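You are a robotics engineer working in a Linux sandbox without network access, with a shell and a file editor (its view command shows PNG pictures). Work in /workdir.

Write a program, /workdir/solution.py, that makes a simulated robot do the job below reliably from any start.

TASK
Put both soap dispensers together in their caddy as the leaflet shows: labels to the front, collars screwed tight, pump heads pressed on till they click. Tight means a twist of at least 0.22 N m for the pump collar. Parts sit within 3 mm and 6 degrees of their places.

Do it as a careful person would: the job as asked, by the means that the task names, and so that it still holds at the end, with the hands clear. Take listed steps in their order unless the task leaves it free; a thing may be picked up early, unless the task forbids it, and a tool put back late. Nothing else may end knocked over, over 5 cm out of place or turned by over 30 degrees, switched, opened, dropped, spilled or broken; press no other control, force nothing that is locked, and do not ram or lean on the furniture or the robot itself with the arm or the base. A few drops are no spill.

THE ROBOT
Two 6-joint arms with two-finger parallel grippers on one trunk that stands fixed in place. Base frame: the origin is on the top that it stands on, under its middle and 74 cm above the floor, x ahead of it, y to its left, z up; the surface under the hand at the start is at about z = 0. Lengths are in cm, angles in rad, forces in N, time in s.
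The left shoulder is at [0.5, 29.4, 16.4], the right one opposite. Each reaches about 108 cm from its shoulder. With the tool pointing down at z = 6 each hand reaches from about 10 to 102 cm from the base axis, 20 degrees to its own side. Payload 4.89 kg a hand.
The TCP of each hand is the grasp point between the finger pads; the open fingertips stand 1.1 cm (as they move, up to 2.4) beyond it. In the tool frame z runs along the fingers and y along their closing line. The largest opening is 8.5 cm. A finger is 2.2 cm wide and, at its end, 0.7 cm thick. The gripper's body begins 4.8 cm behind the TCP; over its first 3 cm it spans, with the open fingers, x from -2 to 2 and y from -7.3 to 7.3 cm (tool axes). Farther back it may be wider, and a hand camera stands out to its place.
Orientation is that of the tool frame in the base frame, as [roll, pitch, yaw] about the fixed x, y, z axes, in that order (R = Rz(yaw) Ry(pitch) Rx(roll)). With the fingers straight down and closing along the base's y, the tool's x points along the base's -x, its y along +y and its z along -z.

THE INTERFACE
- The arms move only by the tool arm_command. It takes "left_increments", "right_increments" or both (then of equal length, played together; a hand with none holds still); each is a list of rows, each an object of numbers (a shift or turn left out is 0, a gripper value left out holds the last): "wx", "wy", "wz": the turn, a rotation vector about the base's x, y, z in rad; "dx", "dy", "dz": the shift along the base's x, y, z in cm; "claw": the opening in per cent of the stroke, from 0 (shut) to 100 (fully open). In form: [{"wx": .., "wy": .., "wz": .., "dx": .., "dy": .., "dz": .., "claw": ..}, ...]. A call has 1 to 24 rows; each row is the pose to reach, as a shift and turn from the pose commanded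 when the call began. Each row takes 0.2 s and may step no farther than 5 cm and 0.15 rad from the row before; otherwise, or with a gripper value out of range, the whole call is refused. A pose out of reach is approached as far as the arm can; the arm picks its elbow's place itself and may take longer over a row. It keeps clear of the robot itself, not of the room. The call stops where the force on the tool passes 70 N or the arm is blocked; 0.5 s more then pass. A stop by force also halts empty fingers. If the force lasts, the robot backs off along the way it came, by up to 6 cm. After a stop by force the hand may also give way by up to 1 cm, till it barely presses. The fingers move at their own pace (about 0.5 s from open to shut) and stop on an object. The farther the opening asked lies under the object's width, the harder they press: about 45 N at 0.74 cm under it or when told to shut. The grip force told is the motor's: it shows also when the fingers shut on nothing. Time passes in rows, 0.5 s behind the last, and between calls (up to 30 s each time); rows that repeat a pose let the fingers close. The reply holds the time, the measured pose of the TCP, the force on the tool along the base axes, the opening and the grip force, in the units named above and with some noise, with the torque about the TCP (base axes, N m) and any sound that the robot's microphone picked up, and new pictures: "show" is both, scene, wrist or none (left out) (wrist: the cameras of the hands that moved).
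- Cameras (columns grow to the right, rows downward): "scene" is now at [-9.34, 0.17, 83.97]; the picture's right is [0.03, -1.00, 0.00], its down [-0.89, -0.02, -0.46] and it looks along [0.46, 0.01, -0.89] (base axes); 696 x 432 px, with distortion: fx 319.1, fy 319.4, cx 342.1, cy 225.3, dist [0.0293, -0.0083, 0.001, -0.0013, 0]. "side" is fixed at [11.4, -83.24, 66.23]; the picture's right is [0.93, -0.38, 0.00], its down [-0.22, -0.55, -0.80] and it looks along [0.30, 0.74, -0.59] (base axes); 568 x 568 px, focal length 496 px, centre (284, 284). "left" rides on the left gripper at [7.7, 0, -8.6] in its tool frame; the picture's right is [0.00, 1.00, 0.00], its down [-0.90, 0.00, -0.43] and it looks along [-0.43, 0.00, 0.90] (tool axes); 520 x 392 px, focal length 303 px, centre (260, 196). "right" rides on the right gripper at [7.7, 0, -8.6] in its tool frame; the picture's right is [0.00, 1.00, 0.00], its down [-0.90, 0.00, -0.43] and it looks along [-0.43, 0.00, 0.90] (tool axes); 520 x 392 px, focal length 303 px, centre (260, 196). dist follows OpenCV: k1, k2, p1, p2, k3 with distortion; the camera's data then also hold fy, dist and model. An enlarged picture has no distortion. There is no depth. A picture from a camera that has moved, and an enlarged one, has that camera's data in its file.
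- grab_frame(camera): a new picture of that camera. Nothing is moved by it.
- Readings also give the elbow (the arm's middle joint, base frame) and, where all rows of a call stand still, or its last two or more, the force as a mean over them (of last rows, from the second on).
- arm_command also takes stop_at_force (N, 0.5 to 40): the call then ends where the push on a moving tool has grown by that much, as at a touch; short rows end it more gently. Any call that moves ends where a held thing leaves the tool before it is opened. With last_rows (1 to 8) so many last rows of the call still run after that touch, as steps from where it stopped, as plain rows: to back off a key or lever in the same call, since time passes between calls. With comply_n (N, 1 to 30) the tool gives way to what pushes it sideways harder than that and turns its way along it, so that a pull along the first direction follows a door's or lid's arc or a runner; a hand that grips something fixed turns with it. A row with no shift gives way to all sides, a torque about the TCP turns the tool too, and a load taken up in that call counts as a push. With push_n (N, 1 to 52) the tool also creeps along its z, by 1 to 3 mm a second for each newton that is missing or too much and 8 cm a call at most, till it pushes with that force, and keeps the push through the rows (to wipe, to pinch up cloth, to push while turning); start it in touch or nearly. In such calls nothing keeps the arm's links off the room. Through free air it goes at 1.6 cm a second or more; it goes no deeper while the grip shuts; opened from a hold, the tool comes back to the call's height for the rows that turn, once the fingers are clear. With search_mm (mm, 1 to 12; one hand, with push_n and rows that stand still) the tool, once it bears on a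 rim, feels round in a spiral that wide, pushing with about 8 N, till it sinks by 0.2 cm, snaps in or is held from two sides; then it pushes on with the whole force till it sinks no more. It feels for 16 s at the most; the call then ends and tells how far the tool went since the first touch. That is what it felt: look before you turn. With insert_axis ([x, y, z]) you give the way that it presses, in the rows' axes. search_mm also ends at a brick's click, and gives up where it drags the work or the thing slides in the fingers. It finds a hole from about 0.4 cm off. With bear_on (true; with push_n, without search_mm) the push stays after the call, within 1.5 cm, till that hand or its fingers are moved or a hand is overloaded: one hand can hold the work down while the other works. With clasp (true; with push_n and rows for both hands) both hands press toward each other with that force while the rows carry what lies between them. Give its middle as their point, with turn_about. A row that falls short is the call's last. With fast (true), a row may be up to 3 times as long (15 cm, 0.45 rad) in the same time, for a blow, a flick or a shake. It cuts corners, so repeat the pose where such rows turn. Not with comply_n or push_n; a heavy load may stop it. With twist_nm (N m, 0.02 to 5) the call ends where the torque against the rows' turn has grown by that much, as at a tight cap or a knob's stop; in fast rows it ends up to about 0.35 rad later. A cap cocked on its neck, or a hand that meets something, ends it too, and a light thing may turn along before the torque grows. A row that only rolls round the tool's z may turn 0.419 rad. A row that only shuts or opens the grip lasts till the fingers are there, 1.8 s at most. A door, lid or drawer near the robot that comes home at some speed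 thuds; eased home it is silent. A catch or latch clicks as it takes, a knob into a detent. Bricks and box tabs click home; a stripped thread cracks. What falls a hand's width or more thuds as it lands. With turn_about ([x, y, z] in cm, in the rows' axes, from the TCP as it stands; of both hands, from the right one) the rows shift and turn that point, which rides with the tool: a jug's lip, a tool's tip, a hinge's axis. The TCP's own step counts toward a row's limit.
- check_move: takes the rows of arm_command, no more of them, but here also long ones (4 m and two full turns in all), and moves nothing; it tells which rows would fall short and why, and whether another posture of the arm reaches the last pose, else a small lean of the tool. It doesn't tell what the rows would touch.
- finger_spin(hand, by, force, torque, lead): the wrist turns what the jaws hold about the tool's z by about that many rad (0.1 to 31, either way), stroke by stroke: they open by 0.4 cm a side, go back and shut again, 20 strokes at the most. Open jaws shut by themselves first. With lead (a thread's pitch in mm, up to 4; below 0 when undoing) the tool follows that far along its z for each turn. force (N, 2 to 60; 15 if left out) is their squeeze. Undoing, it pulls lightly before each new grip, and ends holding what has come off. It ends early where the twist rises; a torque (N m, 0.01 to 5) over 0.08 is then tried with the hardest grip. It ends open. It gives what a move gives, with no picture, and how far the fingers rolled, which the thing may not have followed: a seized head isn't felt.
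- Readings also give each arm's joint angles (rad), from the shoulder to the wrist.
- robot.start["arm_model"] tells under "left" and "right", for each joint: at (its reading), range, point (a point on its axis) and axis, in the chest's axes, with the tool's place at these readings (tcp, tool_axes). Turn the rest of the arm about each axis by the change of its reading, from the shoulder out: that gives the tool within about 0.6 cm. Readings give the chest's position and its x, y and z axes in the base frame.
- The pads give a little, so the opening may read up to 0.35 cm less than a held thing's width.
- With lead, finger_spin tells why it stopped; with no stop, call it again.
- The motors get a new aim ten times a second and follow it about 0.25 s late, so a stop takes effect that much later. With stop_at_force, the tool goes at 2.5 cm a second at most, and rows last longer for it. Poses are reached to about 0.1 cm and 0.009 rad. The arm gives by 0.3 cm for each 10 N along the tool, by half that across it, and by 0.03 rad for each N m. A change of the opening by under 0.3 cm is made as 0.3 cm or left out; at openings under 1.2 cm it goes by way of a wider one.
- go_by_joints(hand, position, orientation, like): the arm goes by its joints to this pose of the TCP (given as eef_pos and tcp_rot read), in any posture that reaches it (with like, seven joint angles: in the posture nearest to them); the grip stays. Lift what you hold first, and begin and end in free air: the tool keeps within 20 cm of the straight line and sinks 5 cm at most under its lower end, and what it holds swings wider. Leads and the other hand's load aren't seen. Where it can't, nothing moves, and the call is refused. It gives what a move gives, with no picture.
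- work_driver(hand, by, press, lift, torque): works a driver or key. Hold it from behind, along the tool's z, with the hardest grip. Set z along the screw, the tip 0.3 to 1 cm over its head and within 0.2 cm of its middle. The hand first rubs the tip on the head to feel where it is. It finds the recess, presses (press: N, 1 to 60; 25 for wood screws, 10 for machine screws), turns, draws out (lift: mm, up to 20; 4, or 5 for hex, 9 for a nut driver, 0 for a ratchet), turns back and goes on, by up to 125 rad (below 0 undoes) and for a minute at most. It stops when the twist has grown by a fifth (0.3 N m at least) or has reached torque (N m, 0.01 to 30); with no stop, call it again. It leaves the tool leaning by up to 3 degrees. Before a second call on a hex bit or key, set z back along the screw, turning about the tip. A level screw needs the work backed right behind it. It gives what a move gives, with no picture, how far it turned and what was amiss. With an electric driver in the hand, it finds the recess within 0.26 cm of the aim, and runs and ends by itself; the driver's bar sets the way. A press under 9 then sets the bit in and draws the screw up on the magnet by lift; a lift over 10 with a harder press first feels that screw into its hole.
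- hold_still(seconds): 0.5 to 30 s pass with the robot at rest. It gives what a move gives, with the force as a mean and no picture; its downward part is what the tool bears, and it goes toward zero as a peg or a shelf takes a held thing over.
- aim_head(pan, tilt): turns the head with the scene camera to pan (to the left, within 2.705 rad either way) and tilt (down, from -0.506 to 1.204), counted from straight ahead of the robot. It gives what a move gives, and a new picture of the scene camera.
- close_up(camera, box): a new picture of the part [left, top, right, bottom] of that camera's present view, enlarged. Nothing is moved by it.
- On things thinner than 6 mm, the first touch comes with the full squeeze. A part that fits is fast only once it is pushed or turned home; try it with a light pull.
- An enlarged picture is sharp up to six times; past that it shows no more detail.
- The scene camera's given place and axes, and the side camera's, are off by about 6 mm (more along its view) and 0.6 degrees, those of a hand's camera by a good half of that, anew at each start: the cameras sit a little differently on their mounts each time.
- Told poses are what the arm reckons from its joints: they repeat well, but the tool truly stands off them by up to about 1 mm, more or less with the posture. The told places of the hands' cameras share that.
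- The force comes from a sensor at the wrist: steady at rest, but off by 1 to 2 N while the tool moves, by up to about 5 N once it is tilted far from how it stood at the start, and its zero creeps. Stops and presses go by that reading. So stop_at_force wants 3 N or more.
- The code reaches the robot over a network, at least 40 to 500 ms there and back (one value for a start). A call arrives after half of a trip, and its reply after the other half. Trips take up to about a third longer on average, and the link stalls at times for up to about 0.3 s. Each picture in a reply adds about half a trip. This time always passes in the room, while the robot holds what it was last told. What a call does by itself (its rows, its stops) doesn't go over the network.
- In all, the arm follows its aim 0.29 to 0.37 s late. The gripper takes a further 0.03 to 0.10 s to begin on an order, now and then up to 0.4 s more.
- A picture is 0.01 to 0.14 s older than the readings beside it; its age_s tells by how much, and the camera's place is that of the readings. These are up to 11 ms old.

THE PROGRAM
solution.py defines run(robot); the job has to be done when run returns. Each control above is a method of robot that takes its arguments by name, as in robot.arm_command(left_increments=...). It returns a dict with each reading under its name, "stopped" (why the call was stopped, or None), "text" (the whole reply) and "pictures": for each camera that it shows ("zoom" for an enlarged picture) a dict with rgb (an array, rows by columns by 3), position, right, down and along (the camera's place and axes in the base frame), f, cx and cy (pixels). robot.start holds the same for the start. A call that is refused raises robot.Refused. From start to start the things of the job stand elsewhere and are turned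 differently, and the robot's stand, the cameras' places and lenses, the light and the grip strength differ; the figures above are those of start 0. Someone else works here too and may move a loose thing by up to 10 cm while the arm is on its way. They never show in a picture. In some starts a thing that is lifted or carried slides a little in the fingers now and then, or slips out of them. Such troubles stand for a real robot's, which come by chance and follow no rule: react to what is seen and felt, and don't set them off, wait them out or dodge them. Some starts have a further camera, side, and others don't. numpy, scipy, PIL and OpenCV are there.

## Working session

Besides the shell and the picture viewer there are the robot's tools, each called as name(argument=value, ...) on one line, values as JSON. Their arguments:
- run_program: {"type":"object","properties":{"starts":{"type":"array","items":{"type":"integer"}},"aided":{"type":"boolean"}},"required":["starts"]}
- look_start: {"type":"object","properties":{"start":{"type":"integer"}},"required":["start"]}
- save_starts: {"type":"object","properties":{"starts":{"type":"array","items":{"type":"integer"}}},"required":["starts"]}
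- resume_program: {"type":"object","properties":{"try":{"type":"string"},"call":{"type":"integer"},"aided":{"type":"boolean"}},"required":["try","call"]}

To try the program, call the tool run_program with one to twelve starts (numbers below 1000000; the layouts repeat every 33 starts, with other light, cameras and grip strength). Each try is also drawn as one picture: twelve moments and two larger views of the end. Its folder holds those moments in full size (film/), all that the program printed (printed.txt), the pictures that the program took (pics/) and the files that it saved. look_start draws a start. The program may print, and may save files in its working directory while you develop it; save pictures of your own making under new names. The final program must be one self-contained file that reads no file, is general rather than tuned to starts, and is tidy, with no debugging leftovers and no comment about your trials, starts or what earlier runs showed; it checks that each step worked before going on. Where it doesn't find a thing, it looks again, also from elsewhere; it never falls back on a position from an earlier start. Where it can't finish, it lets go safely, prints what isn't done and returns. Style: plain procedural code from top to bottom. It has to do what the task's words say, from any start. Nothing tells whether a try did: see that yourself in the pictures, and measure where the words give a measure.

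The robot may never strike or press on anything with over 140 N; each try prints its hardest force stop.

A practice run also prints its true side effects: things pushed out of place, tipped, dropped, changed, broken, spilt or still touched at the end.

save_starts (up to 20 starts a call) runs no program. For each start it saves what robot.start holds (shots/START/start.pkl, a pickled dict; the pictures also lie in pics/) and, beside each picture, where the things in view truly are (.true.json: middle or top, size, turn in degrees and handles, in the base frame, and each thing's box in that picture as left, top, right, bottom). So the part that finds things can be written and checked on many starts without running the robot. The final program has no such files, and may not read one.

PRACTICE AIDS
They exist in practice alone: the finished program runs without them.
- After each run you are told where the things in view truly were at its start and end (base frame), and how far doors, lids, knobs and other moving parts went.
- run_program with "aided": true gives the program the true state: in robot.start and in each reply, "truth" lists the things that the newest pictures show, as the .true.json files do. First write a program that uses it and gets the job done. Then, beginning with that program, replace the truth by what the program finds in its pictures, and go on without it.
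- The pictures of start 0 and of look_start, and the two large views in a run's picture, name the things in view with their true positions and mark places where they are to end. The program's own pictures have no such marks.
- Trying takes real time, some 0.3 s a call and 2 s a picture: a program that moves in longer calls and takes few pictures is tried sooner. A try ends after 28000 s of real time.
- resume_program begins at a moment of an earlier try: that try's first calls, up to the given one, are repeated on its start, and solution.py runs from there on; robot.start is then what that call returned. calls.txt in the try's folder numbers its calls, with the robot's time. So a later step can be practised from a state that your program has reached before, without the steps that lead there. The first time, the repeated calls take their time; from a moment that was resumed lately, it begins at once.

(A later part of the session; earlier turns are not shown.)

```bash
cd /workdir && cat src/d_arms.py src/e_moves.py
```

```text
# ---------------------------------------------------------------- the arms and the room they need
# The robot is taken as balls: rows of x, y, z and radius.

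TURNING = [0, 1, 3, 4, 5, 6]
DOWNWARD = turned(Y, 180)
SNUG, ROOMY = 0.08, 2.0
SHY = 1.0                               # the robot keeps at least so far from itself


def tool_pose(hand):
    return frame(S.reply[hand + '_eef_pos'], Rotation.from_euler('xyz', S.reply[hand + '_tcp_rot']).as_rotvec())


def joints_of(hand):
    return np.array(S.reply[hand + '_joint angles'])[TURNING]


def gap_of(hand):
    return S.reply[hand + '_finger_gap']


def other_hand(hand):
    return HANDS[hand == 'left']


def beads(start, end, radius):
    count = int(np.linalg.norm(np.subtract(end, start)) / radius) + 2
    return np.c_[np.linspace(start, end, count), np.full(count, radius)]


def make_arm(hand):
    start, model = S.robot.start, S.robot.start['arm_model'][hand]
    chest = frame_from_axes(start['chest position'], start['chest axes'])
    tool = chest @ frame_from_axes(model['tcp'], model['tool_axes'])
    points, axes = apply(chest, np.array(model['point'])[TURNING]), unit(np.array(model['axis'])[TURNING] @ chest[:3, :3].T)
    twists = np.zeros((6, 4, 4))
    twists[:, :3, :3], twists[:, :3, 3] = np.cross(np.eye(3), axes[:, None]), np.cross(points, axes)
    base, shoulder, elbow, wrist, knee, heel = points
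    side, corner = unit(shoulder - base), knee + axes[4] * (axes[4] @ (heel - knee))
    parts = [beads(base + 4 * side, shoulder + 2 * side, 6.3),
             np.r_[beads(shoulder, elbow + 13 * side, 5.5), beads(elbow + 2 * side, elbow + 14 * side, 5.8)],
             np.r_[beads(elbow, wrist, 4.3), beads(elbow, elbow + 6 * unit(wrist - elbow), 6.0)],
             beads(wrist - 2.5 * side, knee, 4.8),
             np.r_[beads(knee, corner, 4.6), beads(corner - 2 * tool[:3, 2], corner + 2 * tool[:3, 2], 4.6)]]
    limits = np.array(model['range'])[TURNING] + (0.1, -0.1)
    limits[2], limits[4] = limits[2] + (0.17, 0.06), (0.4, np.pi - 0.4)
    return SimpleNamespace(at=np.array(model['at'])[TURNING], limits=limits, points=points, axes=axes, twists=twists, tool=tool,
                           balls=np.vstack(parts), link=np.repeat(range(5), [len(part) for part in parts]), barred=[])


def link_poses(arm, joints):
    """For each posture, how each link has moved from the model's posture."""
    turn = (np.atleast_2d(joints) - arm.at).T[..., None, None]
    twists = arm.twists[:, None]
    steps = np.eye(4) + np.sin(turn) * twists + (1 - np.cos(turn)) * (twists @ twists)
    return np.stack(list(itertools.accumulate(steps, np.matmul)), 1)


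def carried_by(poses, points):
    return (poses[..., :3, :3] @ points[..., :3, None])[..., 0] + poses[..., :3, 3]


def postures(hand, poses):
    """Joint angles for each of the tool poses, elbow up as at the start, and whether they reach it."""
    arm = S.arms[hand]
    joints = np.tile(arm.at, (len(poses), 1))
    for _ in range(30):
        links = link_poses(arm, joints)
        tools = links[:, 5] @ arm.tool
        turn = Rotation.from_matrix(poses[:, :3, :3] @ tools[:, :3, :3].swapaxes(1, 2)).as_rotvec()
        error = np.c_[poses[:, :3, 3] - tools[:, :3, 3], 20 * turn]
        if np.abs(error).max() < 0.005:
            break
        axes = (links[..., :3, :3] @ arm.axes[..., None])[..., 0]
        J = np.dstack([np.cross(axes, tools[:, None, :3, 3] - carried_by(links, arm.points)), 20 * axes])
        step = np.linalg.solve(J @ J.swapaxes(1, 2) + 0.5 * np.eye(6), J @ error[..., None])[..., 0]
        joints += step / np.maximum(1, 2.5 * np.abs(step).max(1, keepdims=True))
        joints[:, :5] = joints[:, :5].clip(*arm.limits[:5].T)
    joints[:, 5] = (joints[:, 5] + np.pi) % (2 * np.pi) - np.pi
    return joints, (np.abs(error).max(1) < 0.05) & (np.abs(joints[:, 5]) < arm.limits[5, 1])


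@functools.lru_cache(None)
def gripper_balls(gap):
    tip, y = fingertip(gap), gap / 2
    finger = [beads((x, y + 0.35, tip - 0.35), (x, y + 0.35, tip - 3.4), 0.35)[::2] for x in (-0.75, -0.25, 0.25, 0.75)]
    finger += [beads((x, y + 0.95, tip - 0.95), (x, y + 0.95, tip - 3.4), 0.4)[::2] for x in (-0.4, 0.4)]
    finger += [beads((x, y + 1.3, tip - 4.8), (x, y + 2.2, tip - 4.8), 1.15) for x in (-0.8, 0.8)]
    finger += [beads((x, y + 2.4, tip - 5.8), (x, 5.1 + 0.11 * gap, -7.7 - 0.1 * gap), 1.35) for x in (-0.7, 0.7)]
    finger = np.vstack(finger)
    palm = [beads((x, -2.2, -5.5), (x, 2.2, -5.5), 0.8)[::2] for x in (-1.3, 0, 1.3)] + [beads((0, -2.2, -8), (0, 2.2, -8), 2.5)]
    body = [beads((0, 0, -12.5), (0, 0, -21), 4.1), np.c_[grid((-4.2, 5.2), [0], (-9.8, -11.4)), np.full(4, 1.9)],
            np.c_[grid((7.7, 9.1), (-0.5, 0.5), (-9.5, -11)), np.full(8, 1.7)]]
    return np.vstack([finger, finger * (1, -1, 1, 1), *palm, *body])


def is_holding(hand):
    return bool(S.held) and S.held.hand == hand


def tool_balls(hand, gap):
    """The gripper and what it holds, in the tool frame. Fingers that hold a part open by 1.2 cm at the most."""
    if not is_holding(hand):
        return gripper_balls(round(gap, 1))
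    points = apply(S.held.grip, S.held.shape.point[::len(S.held.shape.point) // 70 + 1])
    return np.r_[gripper_balls(round(min(gap, S.held.gap + 1.2), 1)), np.c_[points, np.zeros(len(points))]]


def room_among(things, centres, radii, reach=ROOMY + 1):
    """How far each ball is from the nearest of the things, up to the reach."""
    shape = centres.shape[:-1]
    centres, radii = centres.reshape(-1, 3), np.broadcast_to(radii, shape).ravel()
    room = np.full(len(centres), reach)
    for thing in things:
        corners = apply(thing.pose, thing.shape.corners)
        outside = np.maximum(corners.min(0) - centres, centres - corners.max(0)).clip(0)
        distance = np.sqrt(np.einsum('ij,ij->i', outside, outside))
        near = np.flatnonzero(distance - radii < reach)
        if len(near):
            depth = depth_in(thing, centres[near])
            room[near] = np.minimum(room[near], np.where(distance[near] > 0, np.maximum(depth, distance[near]), depth) - radii[near])
    return room.reshape(shape)


def room_between(centres, radii, other_centres, other_radii):
    squares = ((centres ** 2).sum(-1)[..., None] + (other_centres ** 2).sum(-1)[..., None, :]
               - 2 * centres @ other_centres.swapaxes(-1, -2))
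    return (np.sqrt(squares.clip(0)) - other_radii).min(-1) - radii


def tool_room(poses, gap, things, floor=0):
    """For each tool pose, how far the gripper is from the things and the floor."""
    balls = gripper_balls(round(gap, 1))
    centres = carried_by(poses[:, None], balls)
    return np.minimum(room_among(things, centres, balls[:, 3]), centres[..., 2] - balls[:, 3] - floor).min(1)


def body_of(hand, poses, joints, gap):
    """The arm's and the tool's balls: their centres for each tool pose, their radii and their links."""
    arm, balls = S.arms[hand], tool_balls(hand, gap)
    centres = np.hstack([carried_by(link_poses(arm, joints)[:, arm.link], arm.balls), carried_by(poses[:, None], balls)])
    return centres, np.r_[arm.balls[:, 3], balls[:, 3]], np.r_[arm.link, np.full(len(balls), 5)]


def room_at(hand, poses, joints, gap, things, other_pose=None):
    """For each tool pose: the room of each ball of that arm from the rest of the robot, then from the things and the bench top."""
    centres, radii, link = body_of(hand, poses, joints, gap)
    outer = np.minimum(room_among([thing for thing in things if thing.kind != 'arm base'], centres, radii), centres[..., 2] - radii)
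    inner = np.full(outer.shape, ROOMY + 1)
    inner[:, link > 1] = room_among(of_kind('arm base'), centres[:, link > 1], radii[link > 1] + SHY)
    for far, near in ((link > 2, link < 2), (link == 5, link == 2)):
        inner[:, far] = np.minimum(inner[:, far], room_between(centres[:, far], radii[far] + SHY, centres[:, near], radii[near]))
    if other_pose is not None:
        other = other_hand(hand)
        other_centres, other_radii, _ = body_of(other, other_pose[None], postures(other, other_pose[None])[0], gap_of(other))
        inner = np.minimum(inner, room_between(centres, radii + SHY, other_centres[0], other_radii.clip(5)))
    return np.hstack([inner, outer])


def effort(hand, poses, gap, things):
    """For each tool pose, how far, cramped and awkward it is for that arm; infinite where it can't be taken."""
    poses = np.reshape(poses, (-1, 4, 4))
    cost = np.full(len(poses), np.inf)
    joints, reached = postures(hand, poses)
    if reached.any():
        poses, joints, arm = poses[reached], joints[reached], S.arms[hand]
        room = room_at(hand, poses, joints, gap, things)
        way = np.abs(joints - joints_of(hand)) @ (0.6, 0.2, 0.2, 0.2, 0.2, 0.15)
        cramped = 2 * (ROOMY - room[:, :-len(tool_balls(hand, gap))].min(1)).clip(0)
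        awkward = (np.abs(joints[:, [0, 4, 5]] - (0, np.pi / 2, 0)) - (0.7, 0.6, 2.2)).clip(0) @ (4, 2, 2)
        barred = [any(np.abs(posture - other).max() < width for other, width in arm.barred) for posture in joints]
        cost[reached] = np.where((room.min(1) <= SNUG) | barred, np.inf, way + cramped + awkward)
    return cost


def straight(start, goal, step=4.4, angle=0.135):
    """Poses along the straight way, no farther apart than that."""
    shift, turn = goal[:3, 3] - start[:3, 3], turn_of(goal @ inverse(start))
    count = int(max(np.linalg.norm(shift) / step, np.linalg.norm(turn) / angle)) + 1
    return [nudged(start, shift * k / count, turn * k / count, start[:3, 3]) for k in range(1, count + 1)]


def swing(hand, start, goal):
    """Poses along the way on which the joints turn evenly from one posture to the other."""
    arm = S.arms[hand]
    fine = link_poses(arm, np.linspace(start, goal, 300))[:, 5] @ arm.tool
    shifts = np.linalg.norm(np.diff(fine[:, :3, 3], axis=0), axis=1)
    turns = Rotation.from_matrix(fine[1:, :3, :3] @ fine[:-1, :3, :3].swapaxes(1, 2)).magnitude()
    run = np.cumsum(np.maximum(shifts / 4.1, turns / 0.125))
    count = int(run[-1]) + 1
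    return list(fine[1:][np.searchsorted(run, np.arange(1, count + 1) / count * run[-1] - 1e-9)])


def raised(pose, balls, level, way=Z):
    """The pose, moved that way if need be till the balls are above the level."""
    return frame(way / max(way[2], 0.5) * max(0, level - (apply(pose, balls[:, :3])[:, 2] - balls[:, 3]).min())) @ pose


def route(hand, goal, gap, other_pose):
    """Tool poses that lead to the goal clear of everything, with the other hand at that pose: up, across and down.
    A narrow way is taken only if there is no roomy one. None if there is no way."""
    start, balls, things = tool_pose(hand), tool_balls(hand, gap), all_but(S.held)
    middle = frame((38, 22 if hand == 'left' else -22, 38)) @ DOWNWARD
    levels = ([0] if gap_between(start, goal) < 5 else []) + [19, 27, 35, 10]
    courses = [(level, []) for level in levels] + [(level, [middle]) for level in (19, 30, 0)]
    ways = [(Z, Z)] + ([(-start[:3, 2], -goal[:3, 2])] if max(start[2, 2], goal[2, 2]) > -0.99 else [])
    narrow, narrowest = None, 0.6
    for (level, via), (leaving, coming) in itertools.product(courses, ways):
        stations = np.array([raised(start, balls, level, leaving), *via, raised(goal, balls, level, coming)])
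        joints = postures(hand, stations)[0]
        poses = [start] + (straight(start, stations[0]) if gap_between(start, stations[0]) > 0.1 else [])
        for here, there in zip(joints, joints[1:]):
            poses += swing(hand, here, there)
        poses = np.array(poses + straight(poses[-1], goal))
        joints, reached = postures(hand, poses)
        room = room_at(hand, poses, joints, gap, things, other_pose)
        if room[-1].min() <= 0:
            break
        least = room[room < np.minimum(room[0], room[-1]) - 0.3].min(initial=ROOMY)
        if reached[3:].all() and np.abs(np.diff(joints, axis=0)).max() < 0.8:
            if least > ROOMY - 0.3:
                return list(poses[1:])
            if least > narrowest:
                narrow, narrowest = list(poses[1:]), least
    return narrow


# ---------------------------------------------------------------- moving and looking

WIDEST = 8.5
GIVE = 0.03                             # of the arm along the tool, in cm for each newton


class Setback(Exception):
    """A step didn't work."""


def note(reply):
    """Takes in the robot's reply, and notices when the held part is gone."""
    S.reply = reply
    part = S.held
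    if part:
        part.clicked |= 'heard: snap' in reply['text']
        part.pose = tool_pose(part.hand) @ part.grip
        if gap_of(part.hand) < part.gap - 0.25:
            S.held, S.things, S.outdated = None, all_but(part), True
            raise Setback(f'the {part.kind} slipped out of the fingers')


def rows_to(hand, poses, gap):
    """The rows that lead from the present pose through the poses, as an argument for the robot."""
    now, turn, rows = tool_pose(hand), np.zeros(3), []
    for pose in poses:
        short = turn_of(pose @ inverse(now))
        turn = min((short, short - 2 * np.pi * unit(short)), key=lambda way: np.linalg.norm(way - turn))
        rows.append(dict(zip(('dx', 'dy', 'dz', 'wx', 'wy', 'wz'), np.r_[(pose - now)[:3, 3], turn].tolist())))
    if gap is not None:
        rows[0]['claw'] = gap / WIDEST * 100
    return {hand + '_increments': rows}


def play(hand, poses, gap=None, **options):
    """Leads the tool through the poses. False if it was stopped."""
    for first in range(0, len(poses), 20):
        if not is_near(tool_pose(hand), poses[first], 4.95, 0.149):
            return False
        note(S.robot.arm_command(**rows_to(hand, poses[first:first + 20], gap), **options))
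        if S.reply['stopped']:
            return False
    return True


def set_gap(hand, gap):
    play(hand, [tool_pose(hand)], max(gap, 0))


def glide(hand, goal, step=4.4):
    """Goes straight through free air."""
    if not play(hand, straight(tool_pose(hand), goal, step)) or gap_between(tool_pose(hand), goal) > 0.7:
        raise Setback(f'the {hand} arm was held up')


def rise(hand, height):
    glide(hand, frame(height * Z) @ tool_pose(hand), 2.5)


def feel(hand, start, goal, force, step):
    """Goes from the start, where the tool nearly is, toward the goal, till the push has grown by the force."""
    return play(hand, [start, *straight(start, goal, step)], stop_at_force=force)


def bar(hand, pose, width):
    """Rules out the postures within so many rad of the one for that pose."""
    S.arms[hand].barred.append((postures(hand, pose[None])[0][0], width))


def follow(hand, goal, gap, beyond=()):
    """Takes the tool to the goal and the empty fingers to the gap. False if there is no clear way there and on to the poses beyond."""
    poses, claw = route(hand, goal, gap, tool_pose(other_hand(hand))), None if is_holding(hand) else gap
    if poses is None:
        return False
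    S.verdict = S.robot.check_move(**rows_to(hand, [*poses[::-(len(poses) // 21 + 1)][::-1], *beyond], claw))['text']
    if 'fall short' in S.verdict:
        return False
    if not play(hand, poses, claw) or gap_between(tool_pose(hand), goal) > 1:
        bar(hand, goal, 0.3 if S.reply['stopped'] else 0.1)
        raise Setback(f'the {hand} arm was held up on its way')
    return True


def parkings(hand):
    """Poses that keep the hand out of the way: aside, or high up with the shoulder turned back. The one that it has comes first."""
    side, base = 1 if hand == 'left' else -1, frame((*S.arms[hand].points[0, :2], 0))
    poses = [frame((x, side * y, z)) @ DOWNWARD for x, y, z in ((40, 46, 42), (41, 28, 54))]
    poses += [base @ turned(Z, -side * bearing) @ frame((42, -13 * side, 94)) @ turned(Y, 95) for bearing in (30, 50, 68)]
    return sorted(poses, key=lambda pose: gap_between(tool_pose(hand), pose) > 1.5)


def park(hand, poses):
    return any(gap_between(tool_pose(hand), pose) < 1.5 or follow(hand, pose, WIDEST) for pose in poses)


def travel(hand, goal, gap=WIDEST, beyond=()):
    """Takes the tool to the goal, with the other hand parked where it leaves room. False if there is no clear way."""
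    other, last, S.verdict = other_hand(hand), np.array([goal, *beyond][-1:]), ''
    joints = postures(hand, last)[0]
    for pose in parkings(other):
        if room_at(hand, last, joints, gap, [], pose).min() > 0 and route(hand, goal, gap, pose) and park(other, [pose]):
            if follow(hand, goal, gap, beyond):
                S.busy = hand
                return True
            if 'fall short' in S.verdict and 'the other arm' not in S.verdict:
                break
    if 'fall short' in S.verdict:
        bar(hand, last[0], 0.1)
    return False


def reach_one(hands, poses, penalties=0, beyond=None):
    """Takes one of the hands to the handiest of the poses, and gives that hand and the pose's index.
    beyond: for each pose, one that the tool is to go on to."""
    costs = np.array([effort(hand, poses, WIDEST, all_but(S.held)) + penalties + 0.5 * (hand != S.busy) for hand in hands])
    for which, index in zip(*np.unravel_index(np.argsort(costs, None)[:12], costs.shape)):
        if np.isfinite(costs[which, index]) and travel(hands[which], poses[index], beyond=() if beyond is None else [beyond[index]]):
            return hands[which], index
    raise Setback('no clear way was found')


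def camera_at(hand, eye, target, down):
    """The tool pose that has the camera at the eye, looking at the target with the picture's down toward that side."""
    along = unit(np.subtract(target, eye))
    right = unit(np.cross(down, along))
    return frame_from_axes(eye, [right, np.cross(along, right), along]) @ inverse(S.mount[hand])


def look(hand, point=None, size=None):
    """A view from the hand's camera: all of it, or so many cm round the point, enlarged."""
    if point is None:
        return make_view(hand, S.robot.grab_frame(camera=hand)['pictures'][hand], gap_of(hand))
    lens = S.robot.start['pictures'][hand]
    whole = np.array(lens['rgb'].shape[1::-1])
    local = apply(inverse(tool_pose(hand) @ S.mount[hand] @ S.correction[hand]), point)
    half = whole / 2 * np.clip(size * lens['f'] / local[2] / whole[1], 0.2, 1)
    centre = (local[:2] / local[2] * lens['f'] + (lens['cx'], lens['cy'])).clip(half, whole - half)
    box = [int(round(bound)) for bound in (*(centre - half), *(centre + half))]
    return make_view(hand, S.robot.close_up(camera=hand, box=box)['pictures']['zoom'], gap_of(hand))
```

```bash
cd /workdir && cat src/f_survey.py src/g_handle.py
```

```text
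# ---------------------------------------------------------------- surveying the bench

LOOKOUTS = {'left': [((48, 22), (34, 42)), ((31, 15), (25, 30)), ((38, 4), (36, 6)), ((42, 46), (42, 48))],
            'right': [((32, -12), (32, -12)), ((42, -27), (39, -27)), ((42, -44), (42, -44))]}
FURTHER_LOOKOUTS = {'left': [((26, 8), (14, 14)), ((36, 52), (20, 58)), ((56, 36), (58, 40))],
                    'right': [((26, -14), (14, -16)), ((52, -34), (56, -34))]}
NEAREST_BOARD = (31, -30, 0)            # the walls are reckoned from the pump board; from here till it is found
STOCK = {'green bottle': 1, 'amber bottle': 1, 'insert': 2, 'head': 2, 'collar': 2, 'seal': 2, 'sleeve': 2}


def is_fitted(thing):
    return any(thing is part for part in fitted_parts())


def loose(*kinds):
    return [thing for thing in of_kind(*kinds) if not is_fitted(thing) and thing is not S.held]


def overview(hand):
    """Wide views of the hand's side of the bench; with each further search they are more, and from other places."""
    views = []
    offset = 4 * min(S.searches, 1) * np.array([np.cos(2.4 * S.searches), np.sin(2.4 * S.searches)])
    for eye, target in LOOKOUTS[hand] + (FURTHER_LOOKOUTS[hand] if S.fruitless else []):
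        pose = camera_at(hand, (*(eye + offset), 46), (*target, 0), X)
        if np.isfinite(effort(hand, pose, WIDEST, all_but(S.held))[0]) and travel(hand, pose):
            views.append(look(hand))
    return views


def fitted_parts():
    return [part for stack in S.stacks.values() for part in stack.values()]


def move_caddy(pose):
    """What is fitted in the caddy moves with it."""
    caddy = of_kind('caddy')[0]
    for part in fitted_parts():
        part.pose = pose @ inverse(caddy.pose) @ part.pose
    caddy.pose = pose


def place_fixture(kind, views):
    """Finds a piece of furniture, or finds it again. True if it shows."""
    known = next(iter(of_kind(kind)), None)
    others, found = all_but(known, *of_kind('unknown')), []
    if known:
        found.append(make_thing(kind, known.pose))
        seen_in = sights(middle_of(known), known.shape.radius + 1.5, views, others)
        fit(found[0], seen_in, LEVEL, 0.2)
        refit(found[0], seen_in, (1.5, 1.5, 0), LEVEL)
    if not known or found[0].score < 0.25:
        found.append(find_fixture(kind, views, [thing for thing in others if not is_fitted(thing)]))
    best = max(found, key=lambda thing: thing.score)
    if not known and (best.score > 0.2 or kind == 'basket'):
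        S.things.append(best)
    elif best.score > 0.2:
        if kind == 'caddy':
            move_caddy(best.pose)
        known.pose = best.pose
    return best.score > 0.2


def calibrate(hand):
    """Measures the hand camera's place on the caddy, seen from above at several wrist angles."""
    for caddy in of_kind('caddy'):
        above, views = frame(caddy.pose[:3, 3]), []
        for y, z, yaw in ((0, 32, 0), (-9 if hand == 'right' or above[1, 3] > 6 else 9, 26, 0), (0, 22, 0), (0, 22, 90), (0, 22, -90)):
            if travel(hand, above @ frame((0, y, z)) @ turned(Z, yaw) @ DOWNWARD):
                views.append(look(hand, middle_of(caddy), 20))
        others = all_but(caddy, *of_kind('unknown'))
        scores = fit_mount(hand, caddy, sights(middle_of(caddy), 11, views, others)) if len(views) > 3 else [0]
        if min(scores) > max(0.25, 0.7 * max(scores)):
            S.calibrated.add(hand)
        else:
            S.correction[hand] = np.eye(4)


def survey():
    """Looks over the whole bench and finds the furniture and the loose parts anew."""
    S.things = all_but(*[part for part in loose(*STOCK) if not is_aloft(part.shape, part.pose)], *of_kind('unknown'))
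    if not of_kind('leaflet') or (len(of_kind(*POCKETS)) < 2 and not S.fruitless):
        S.things.append(make_thing('unknown', np.eye(4)))
    views = overview('right')
    if not of_kind('pump board') and place_fixture('pump board', views):
        of_kind('walls')[0].pose = frame(of_kind('pump board')[0].pose[:3, 3])
    views += overview('left')
    for hand in HANDS:
        if hand not in S.calibrated and place_fixture('caddy', views):
            calibrate(hand)
    for kind in FIXTURES:
        place_fixture(kind, views)
    S.searches += 1
    if len(S.calibrated) < 2 or not of_kind('leaflet') or not of_kind('pump board'):
        S.fruitless = True
        raise Setback('the caddy, the pump board or the leaflet was not found')
    S.things, S.spares, S.views, S.outdated = all_but(*of_kind('unknown')), [], views, False
    for kind, total in STOCK.items():
        count = total - len(of_kind(kind))
        found = [thing for thing in find_parts(kind, views, count) if thing.score > 0.13] if count else []
        S.things += found[:count]
        S.spares += found[count:count + 2]


def next_part(kind, near):
    """The loose part of that kind to go for: one that lies at the given place, or else the one that was seen best."""
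    for _ in range(4):
        spares = [thing for thing in S.spares if thing.kind == kind]
        if spares and not loose(kind):
            S.things.append(spares[0])
            S.spares = [thing for thing in S.spares if thing is not spares[0]]
        if loose(kind) and not S.outdated:
            S.fruitless = False
            return max(loose(kind), key=lambda part: part.score - 0.2 * len(part.tried) + (gap_between(part.pose, near) < 4))
        survey()
        S.fruitless = True
    raise Setback(f'no {kind} was found')


# ---------------------------------------------------------------- picking up and setting down

def holding(width, at, bite, squeeze, spins, lean=-1):
    """width: between the pads. at: the frame on the part at whose origin they pinch it. bite: how far the fingertips reach past that.
    squeeze: how far under the width they are told to close. spins: the angles about that frame's z at which it can be held.
    lean: how far the tool may lean from that axis when the part is put on its seat."""
    return SimpleNamespace(width=width, at=at, bite=bite, squeeze=squeeze, spins=spins, lean=lean, round=spins is ALL_ROUND)


ALL_ROUND, SQUARE, ANY_LEAN = range(0, 360, 15), range(0, 360, 90), range(-135, 136, 15)
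HOLDS = {'amber bottle': holding(5.4, frame(7 * Z), 1.5, 1.0, SQUARE, 30),
         'green bottle': holding(5.4, frame(7 * Z), 1.5, 1.0, SQUARE, 30),
         'seal': holding(2.78, frame(0.71 * Z), 0.45, 0.55, ALL_ROUND, 15),
         'insert': holding(0.77, frame(11.8 * Z), 1.25, 0.77, ALL_ROUND, 75),
         'collar': holding(3.5, frame(Z), 0.7, 0.7, ALL_ROUND, 15),
         'sleeve': holding(1.5, frame(0.6 * Z), 0.35, 0.6, ALL_ROUND, 15),
         'head': holding(2.6, frame(1.6 * Z), 0.75, 1.0, (0, 180, 25, -25, 155, 205), 15)}
# Further holds, to turn a fallen part over or to get it into the open.
MAKESHIFTS = {'seal': [holding(2.1, frame(0.25 * Z), 0.35, 0.55, ALL_ROUND)],
              'insert': [holding(1.5, frame(8.2 * Z), 0.5, 0.7, ALL_ROUND), holding(0.53, frame(5 * Z), 0.4, 0.53, ALL_ROUND)],
              'head': [holding(2.6, frame(1.6 * Z), 0.5, 1.0, [side + spin for side in (90, 270) for spin in (-50, -40, -30, 30, 40, 50)]),
                       holding(1.6, frame(0.5 * Z), 0.5, 0.7, ALL_ROUND),
                       holding(0.78, frame((2.9, 0, 1.65)), 0.5, 0.78, (0, 180))]}


def recognise(part, views):
    """Finds the part's pose in close views. If it isn't there, it is struck off."""
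    lowest, believed = lowest_of(part), part.score > 0.25
    settle(part, sights_of(part, views), 0.3)
    if part.score < 0.4 or tilt_of(part.pose) > 1:
        reach = 3.5 if part.kind in POCKETS else 1.2
        rival = identify(part.kind, core_of(part), views, TILTS[part.kind], reach, all_but(part), lowest if lowest > 5 else None)
        if rival.score > part.score + 0.05:
            part.pose, part.score = rival.pose, rival.score
    if part.score < 0.22:
        S.things = all_but(part)
        S.outdated |= believed
        raise Setback(f'the {part.kind} is not where it was seen')


def face_label(bottle, views):
    """Turns the bottle's frame so that its front is the side most likely to bear the label. True if that side is certain."""
    signs = label_signs(bottle, views)
    bottle.pose = bottle.pose @ turned(Z, 90 * np.argmax(signs + (0.1, 0, 0, 0)))
    return signs.max() > 0.8 or np.sort(signs)[-2] < -0.8


def inspect(part):
    """Looks at the part from two sides for its pose, and at a bottle from a third if its label is still in doubt."""
    views, is_bottle = [], part.kind in POCKETS
    ways = [turned(Z, heading)[:3, :3] @ turned(Y, slope)[:3, 2] for heading in range(0, 360, 30) for slope in (25, 40)]
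    for count in (1, 2, 3):
        middle, radius = middle_of(part), part.shape.radius
        sides = np.flatnonzero(np.abs(label_signs(part, S.views + views)) < 0.8) if is_bottle else []
        gains = [sum(way @ (part.pose @ turned(Z, 90 * side))[:3, 0] > 0.35 for side in sides)
                 + min([angle_between(way, eye_pose(view)[:3, 3] - middle) for view in views] + [45]) / 10 for way in ways]
        poses = [camera_at('left', middle + (20 + 2 * radius) * way, middle, down) for way in ways for down in (X, Y, -Y, -X)]
        hand, _ = reach_one(HANDS, poses, penalties=-np.repeat(gains, 4))
        views.append(look(hand, middle, 2.5 * radius + 5))
        if count > 1:
            recognise(part, views)
            if not is_bottle or face_label(part, views):
                break
    return views


def grips_on(part, hold, leans):
    """Tool poses that hold the part, each with its lean from the part's axis and how far the pads are off their best place."""
    pose, grips = part.pose @ hold.at, []
    if hold.round and 1 < tilt_of(pose) < 179:
        pose = pose @ turned(Z, np.degrees(np.arctan2(pose[2, 1], pose[2, 0])))
    tip = fingertip(hold.width)
    for spin, lean in itertools.product(hold.spins, leans):
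        tool = pose @ turned(Z, spin) @ turned(Y, lean) @ DOWNWARD @ frame((hold.bite - tip) * Z)
        shifts = [0 * Z]
        if lean and part.kind not in POCKETS:
            shifts += [lift * unit(Z - tool[2, 1] * tool[:3, 1]) for lift in (0.2, 0.4, 0.6, 0.8)]
        elif part.kind in ('seal', 'sleeve'):
            shifts += [aside * tool[:3, 0] for aside in (-0.55, 0.55)]
        elif part.kind in POCKETS and abs(lean) > 60:
            shifts += [-lower * pose[:3, 2] for lower in (2.4, 4.8)]
        for shift in shifts if tool[2, 2] < -0.35 else []:
            x, _, z = apply(inverse(frame(shift) @ tool), pose[:3, 3])
            if part.kind in POCKETS or (z < tip - 0.15 and abs(x) + z < tip + 0.6):
                grips.append((frame(shift) @ tool, lean, np.linalg.norm(shift) / (3 if part.kind in POCKETS else 1)))
    return grips


def plan_grasps(part, seat, hold, leans):
    """Ways to take the part by that hold at those leans from its axis. Along its axis alone, they have to suit its seat too."""
    grips, others, plans = grips_on(part, hold, leans), all_but(part), []
    for play_room in () if not grips else (2.0, 1.0) if part.kind in POCKETS else (1.4, 0.7):
        gap, (tools, lean, off) = hold.width + play_room, map(np.array, zip(*grips))
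        free = (tool_room(tools, gap, S.things) > SNUG) & (tool_room(tools, hold.width, others) > SNUG)
        tools, lean, off = tools[free], lean[free], off[free]
        if not free.any():
            continue
        hovers = tools @ frame(-(9 if part.kind in POCKETS else 6) * Z)
        crowded = 2 * (1.2 - tool_room(frame(Z) @ tools, gap, others)).clip(0) + 6 * (0.3 - tool_room(tools, gap, others)).clip(0)
        slope = np.degrees(np.arccos(-tools[:, 2, 2].clip(-1, 1)))
        cost = crowded + 2 * off - play_room + (slope / 30) ** 2 + (lean / 30) ** 2
        detour = 7 - 1.5 * tool_room(inverse(part.pose) @ tools, gap, []).clip(-3, 0)
        for tried in part.tried:
            cost += 3 * (np.abs(tools[:, :3, 1] @ tried[:3, 1]) > 0.9)
        for hand in HANDS:
            total = cost + (effort(hand, tools, gap, others) + effort(hand, hovers, gap, S.things)) / 2 + 0.5 * (hand != S.busy)
            onward = np.where(np.abs(lean) <= hold.lean, 0, np.inf)
            if not hold.round:
                onward += effort(hand, seat @ inverse(part.pose) @ tools, hold.width + 1.5, all_but(part, *of_kind('caddy'))) / 2
            total += np.minimum(onward, detour) if len(leans) > 1 else onward
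            plans += [SimpleNamespace(cost=total[i], hand=hand, tool=tools[i], hover=hovers[i], gap=gap, hold=hold,
                                      direct=np.isfinite(onward[i]), at_hand=is_near(tool_pose(hand), hovers[i], 3, 0.4))
                      for i in np.flatnonzero(np.isfinite(total))]
    return plans


def hover_over(part, seat, choices, loyalty):
    """Takes a hand over the part for the best grip that it can get to. Choices of hold and leans that give none are struck off.
    loyalty: how much worse a grip may be over which a hand stands already."""
    while choices:
        tried = []
        for plan in sorted(plan_grasps(part, seat, *choices[0]), key=lambda plan: plan.cost - loyalty * plan.at_hand):
            if len(tried) < 20 and not any(plan.hand == other.hand and is_near(plan.tool, other.tool, 9, 0.4) for other in tried):
                if travel(plan.hand, plan.hover, plan.gap, [plan.tool]):
                    return plan
                tried.append(plan)
        choices.pop(0)
    part.tried.append(np.eye(4))
    raise Setback(f'the {part.kind} cannot be reached')


def take_hold(hand, part, hold):
    """Closes the fingers on the part and checks that they have it."""
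    set_gap(hand, hold.width - hold.squeeze)
    if abs(gap_of(hand) - hold.width + 0.1) > 0.3:
        raise Setback(f'the fingers missed the {part.kind}')
    part.hand, part.gap, part.grip = hand, gap_of(hand), inverse(tool_pose(hand)) @ part.pose
    S.held = part


def grasp(part, seat):
    """Looks closely and takes hold of the part; it is held direct if that grip will do for putting it on its seat."""
    views = inspect(part) if part.kind in POCKETS or tilt_of(part.pose) > 1 or part.tried else []
    choices = [(HOLDS[part.kind], [0])] + [(hold, ANY_LEAN) for hold in (HOLDS[part.kind], *MAKESHIFTS.get(part.kind, []))]
    for count in range(4):
        plan = hover_over(part, seat, choices, 1.5 * count ** 2)
        if count and plan.at_hand:
            break
        views.append(look(plan.hand, middle_of(part), 2 * part.shape.radius + 3.5))
        if score_of(part, sights_of(part, views[-1:])) < 0.12:
            views = views[-1:]
        recognise(part, views)
        if part.kind in POCKETS:
            face_label(part, views)
    else:
        raise Setback(f'the pose of the {part.kind} stays unclear')
    part.tried.append(plan.tool)
    feel(plan.hand, plan.hover, plan.tool, 8, 0.5)
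    if gap_between(tool_pose(plan.hand), plan.tool) > 0.25:
        raise Setback(f'the fingers met something on their way to the {part.kind}')
    take_hold(plan.hand, part, plan.hold)
    part.tried, part.direct = [], plan.direct


def lift(part):
    """Lifts the part off its peg or out of its rack, then draws back the way that the hand came."""
    upright = tilt_of(part.pose) < 10
    rise(part.hand, 13 if upright and part.kind == 'insert' else 3.2 if upright and part.kind in POCKETS else 1)
    glide(part.hand, tool_pose(part.hand) @ frame(-4 * Z), 2.5)


def check_grip():
    """Looks at the held part: it may have slid or turned between the pads."""
    part, hand = S.held, S.held.hand
    view = look(hand, middle_of(part), 2 * part.shape.radius + 3)
    tool, slide = view.fingers.pose, min(1.5, part.shape.radius)
    give = np.array([0.02 if part.kind in POCKETS else 0.08, 0.05, 0.05, 0.001, 0.004, 0.03 if part.kind == 'head' else 0.001])
    part.pose = tool @ part.grip
    seen_in = sights_of(part, [view], slide)
    swung = [tool @ turned(Y, angle) @ part.grip for angle in spread(20, 10 / part.shape.radius)]
    fit(part, seen_in, give, 0.1, tool[:3, :3])
    refit(part, seen_in, (0, 0, slide), give * (1, 1, 3, 1, 1, 1), tool[:3, :3])
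    refit(part, seen_in, (0, 0, 0), give * (1, 1, 1, 1, 3, 1), tool[:3, :3], swung)
    refit(part, seen_in, (slide / 2, 0, slide), (0.5, 0.05, 0.5, 0.002, 0.1, give[5]), tool[:3, :3], swung)
    part.grip = inverse(tool) @ part.pose
    part.pose = tool_pose(hand) @ part.grip


def let_go(hand):
    S.held = None
    set_gap(hand, min(gap_of(hand) + 1.2, WIDEST))


def free_spots(count):
    """Open places on the bare bench top, handy to both arms and to the caddy."""
    spots = grid(np.arange(18, 50, 3), np.arange(-30, 46, 3), [0.5])
    room = room_among(all_but(S.held), spots, 0, 8.0)
    from_bases = np.min([np.hypot(*(spots - arm.points[0]).T[:2]) for arm in S.arms.values()], axis=0)
    cost = np.hypot(*(spots - middle_of(of_kind('caddy')[0])).T[:2]) / 10 - room + (36 - from_bases).clip(0)
    best = [i for i in np.argsort(cost) if room[i] > 0.6 * S.held.shape.radius + 1.5]
    return spots[best[:count]] - 0.5 * Z


def set_down():
    """Puts the held part on a free place, as near to upright as the hand can turn it.
    A bottle that wouldn't stand is laid flat, so that it can be taken from the side of its neck."""
    part, hand = S.held, S.held.hand
    check_grip()
    axis, others = part.grip[:3, 2], all_but(part)
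    upright = np.degrees(np.arctan2(axis[0], -axis[2]))
    tilts = {max(0, abs(upright) - lean) for lean in (90, 75, 60, 45)}
    if part.kind in (*POCKETS, 'insert'):
        tilts = {90 if tilt > 10 or part.kind == 'insert' else tilt for tilt in tilts}
    places = list(itertools.product(enumerate(free_spots(14)), range(0, 360, 30)))
    goals, costs = [], []
    for tilt in tilts:
        turns = [turned(Z, heading) @ turned(Y, upright - np.copysign(tilt, upright)) @ DOWNWARD for _, heading in places]
        poses = np.array([resting(part.shape, turn @ part.grip, spot, 0) for turn, ((_, spot), _) in zip(turns, places)]) @ inverse(part.grip)
        short = max(0, 0.2 - tool_room(poses[:1], part.gap, [])[0])
        poses = frame((short + 0.3) * Z) @ poses
        cost = tilt / 5 + 20 * short + np.array([rank / 4 for (rank, _), _ in places])
        cost += (effort(hand, poses, WIDEST, others) + effort(hand, poses @ frame(-6 * Z), WIDEST, others)) / 2
        if tilt == 90:
            regrips = poses @ turned(Y, np.copysign(40, upright) - upright) @ frame(-4 * Z)
            cost += np.min([effort(hand, regrips @ turned(Z, spin), WIDEST, others) for spin in (0, 180)], axis=0).clip(0, 30)
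        goals, costs = [*goals, *poses], [*costs, *cost]
    _, index = reach_one([hand], frame(3 * Z) @ goals, penalties=np.array(costs), beyond=goals)
    feel(hand, frame(3 * Z) @ goals[index], frame(-0.4 * Z) @ goals[index], 4, 0.25)
    let_go(hand)
    glide(hand, tool_pose(hand) @ frame(-6 * Z), 2.5)
```

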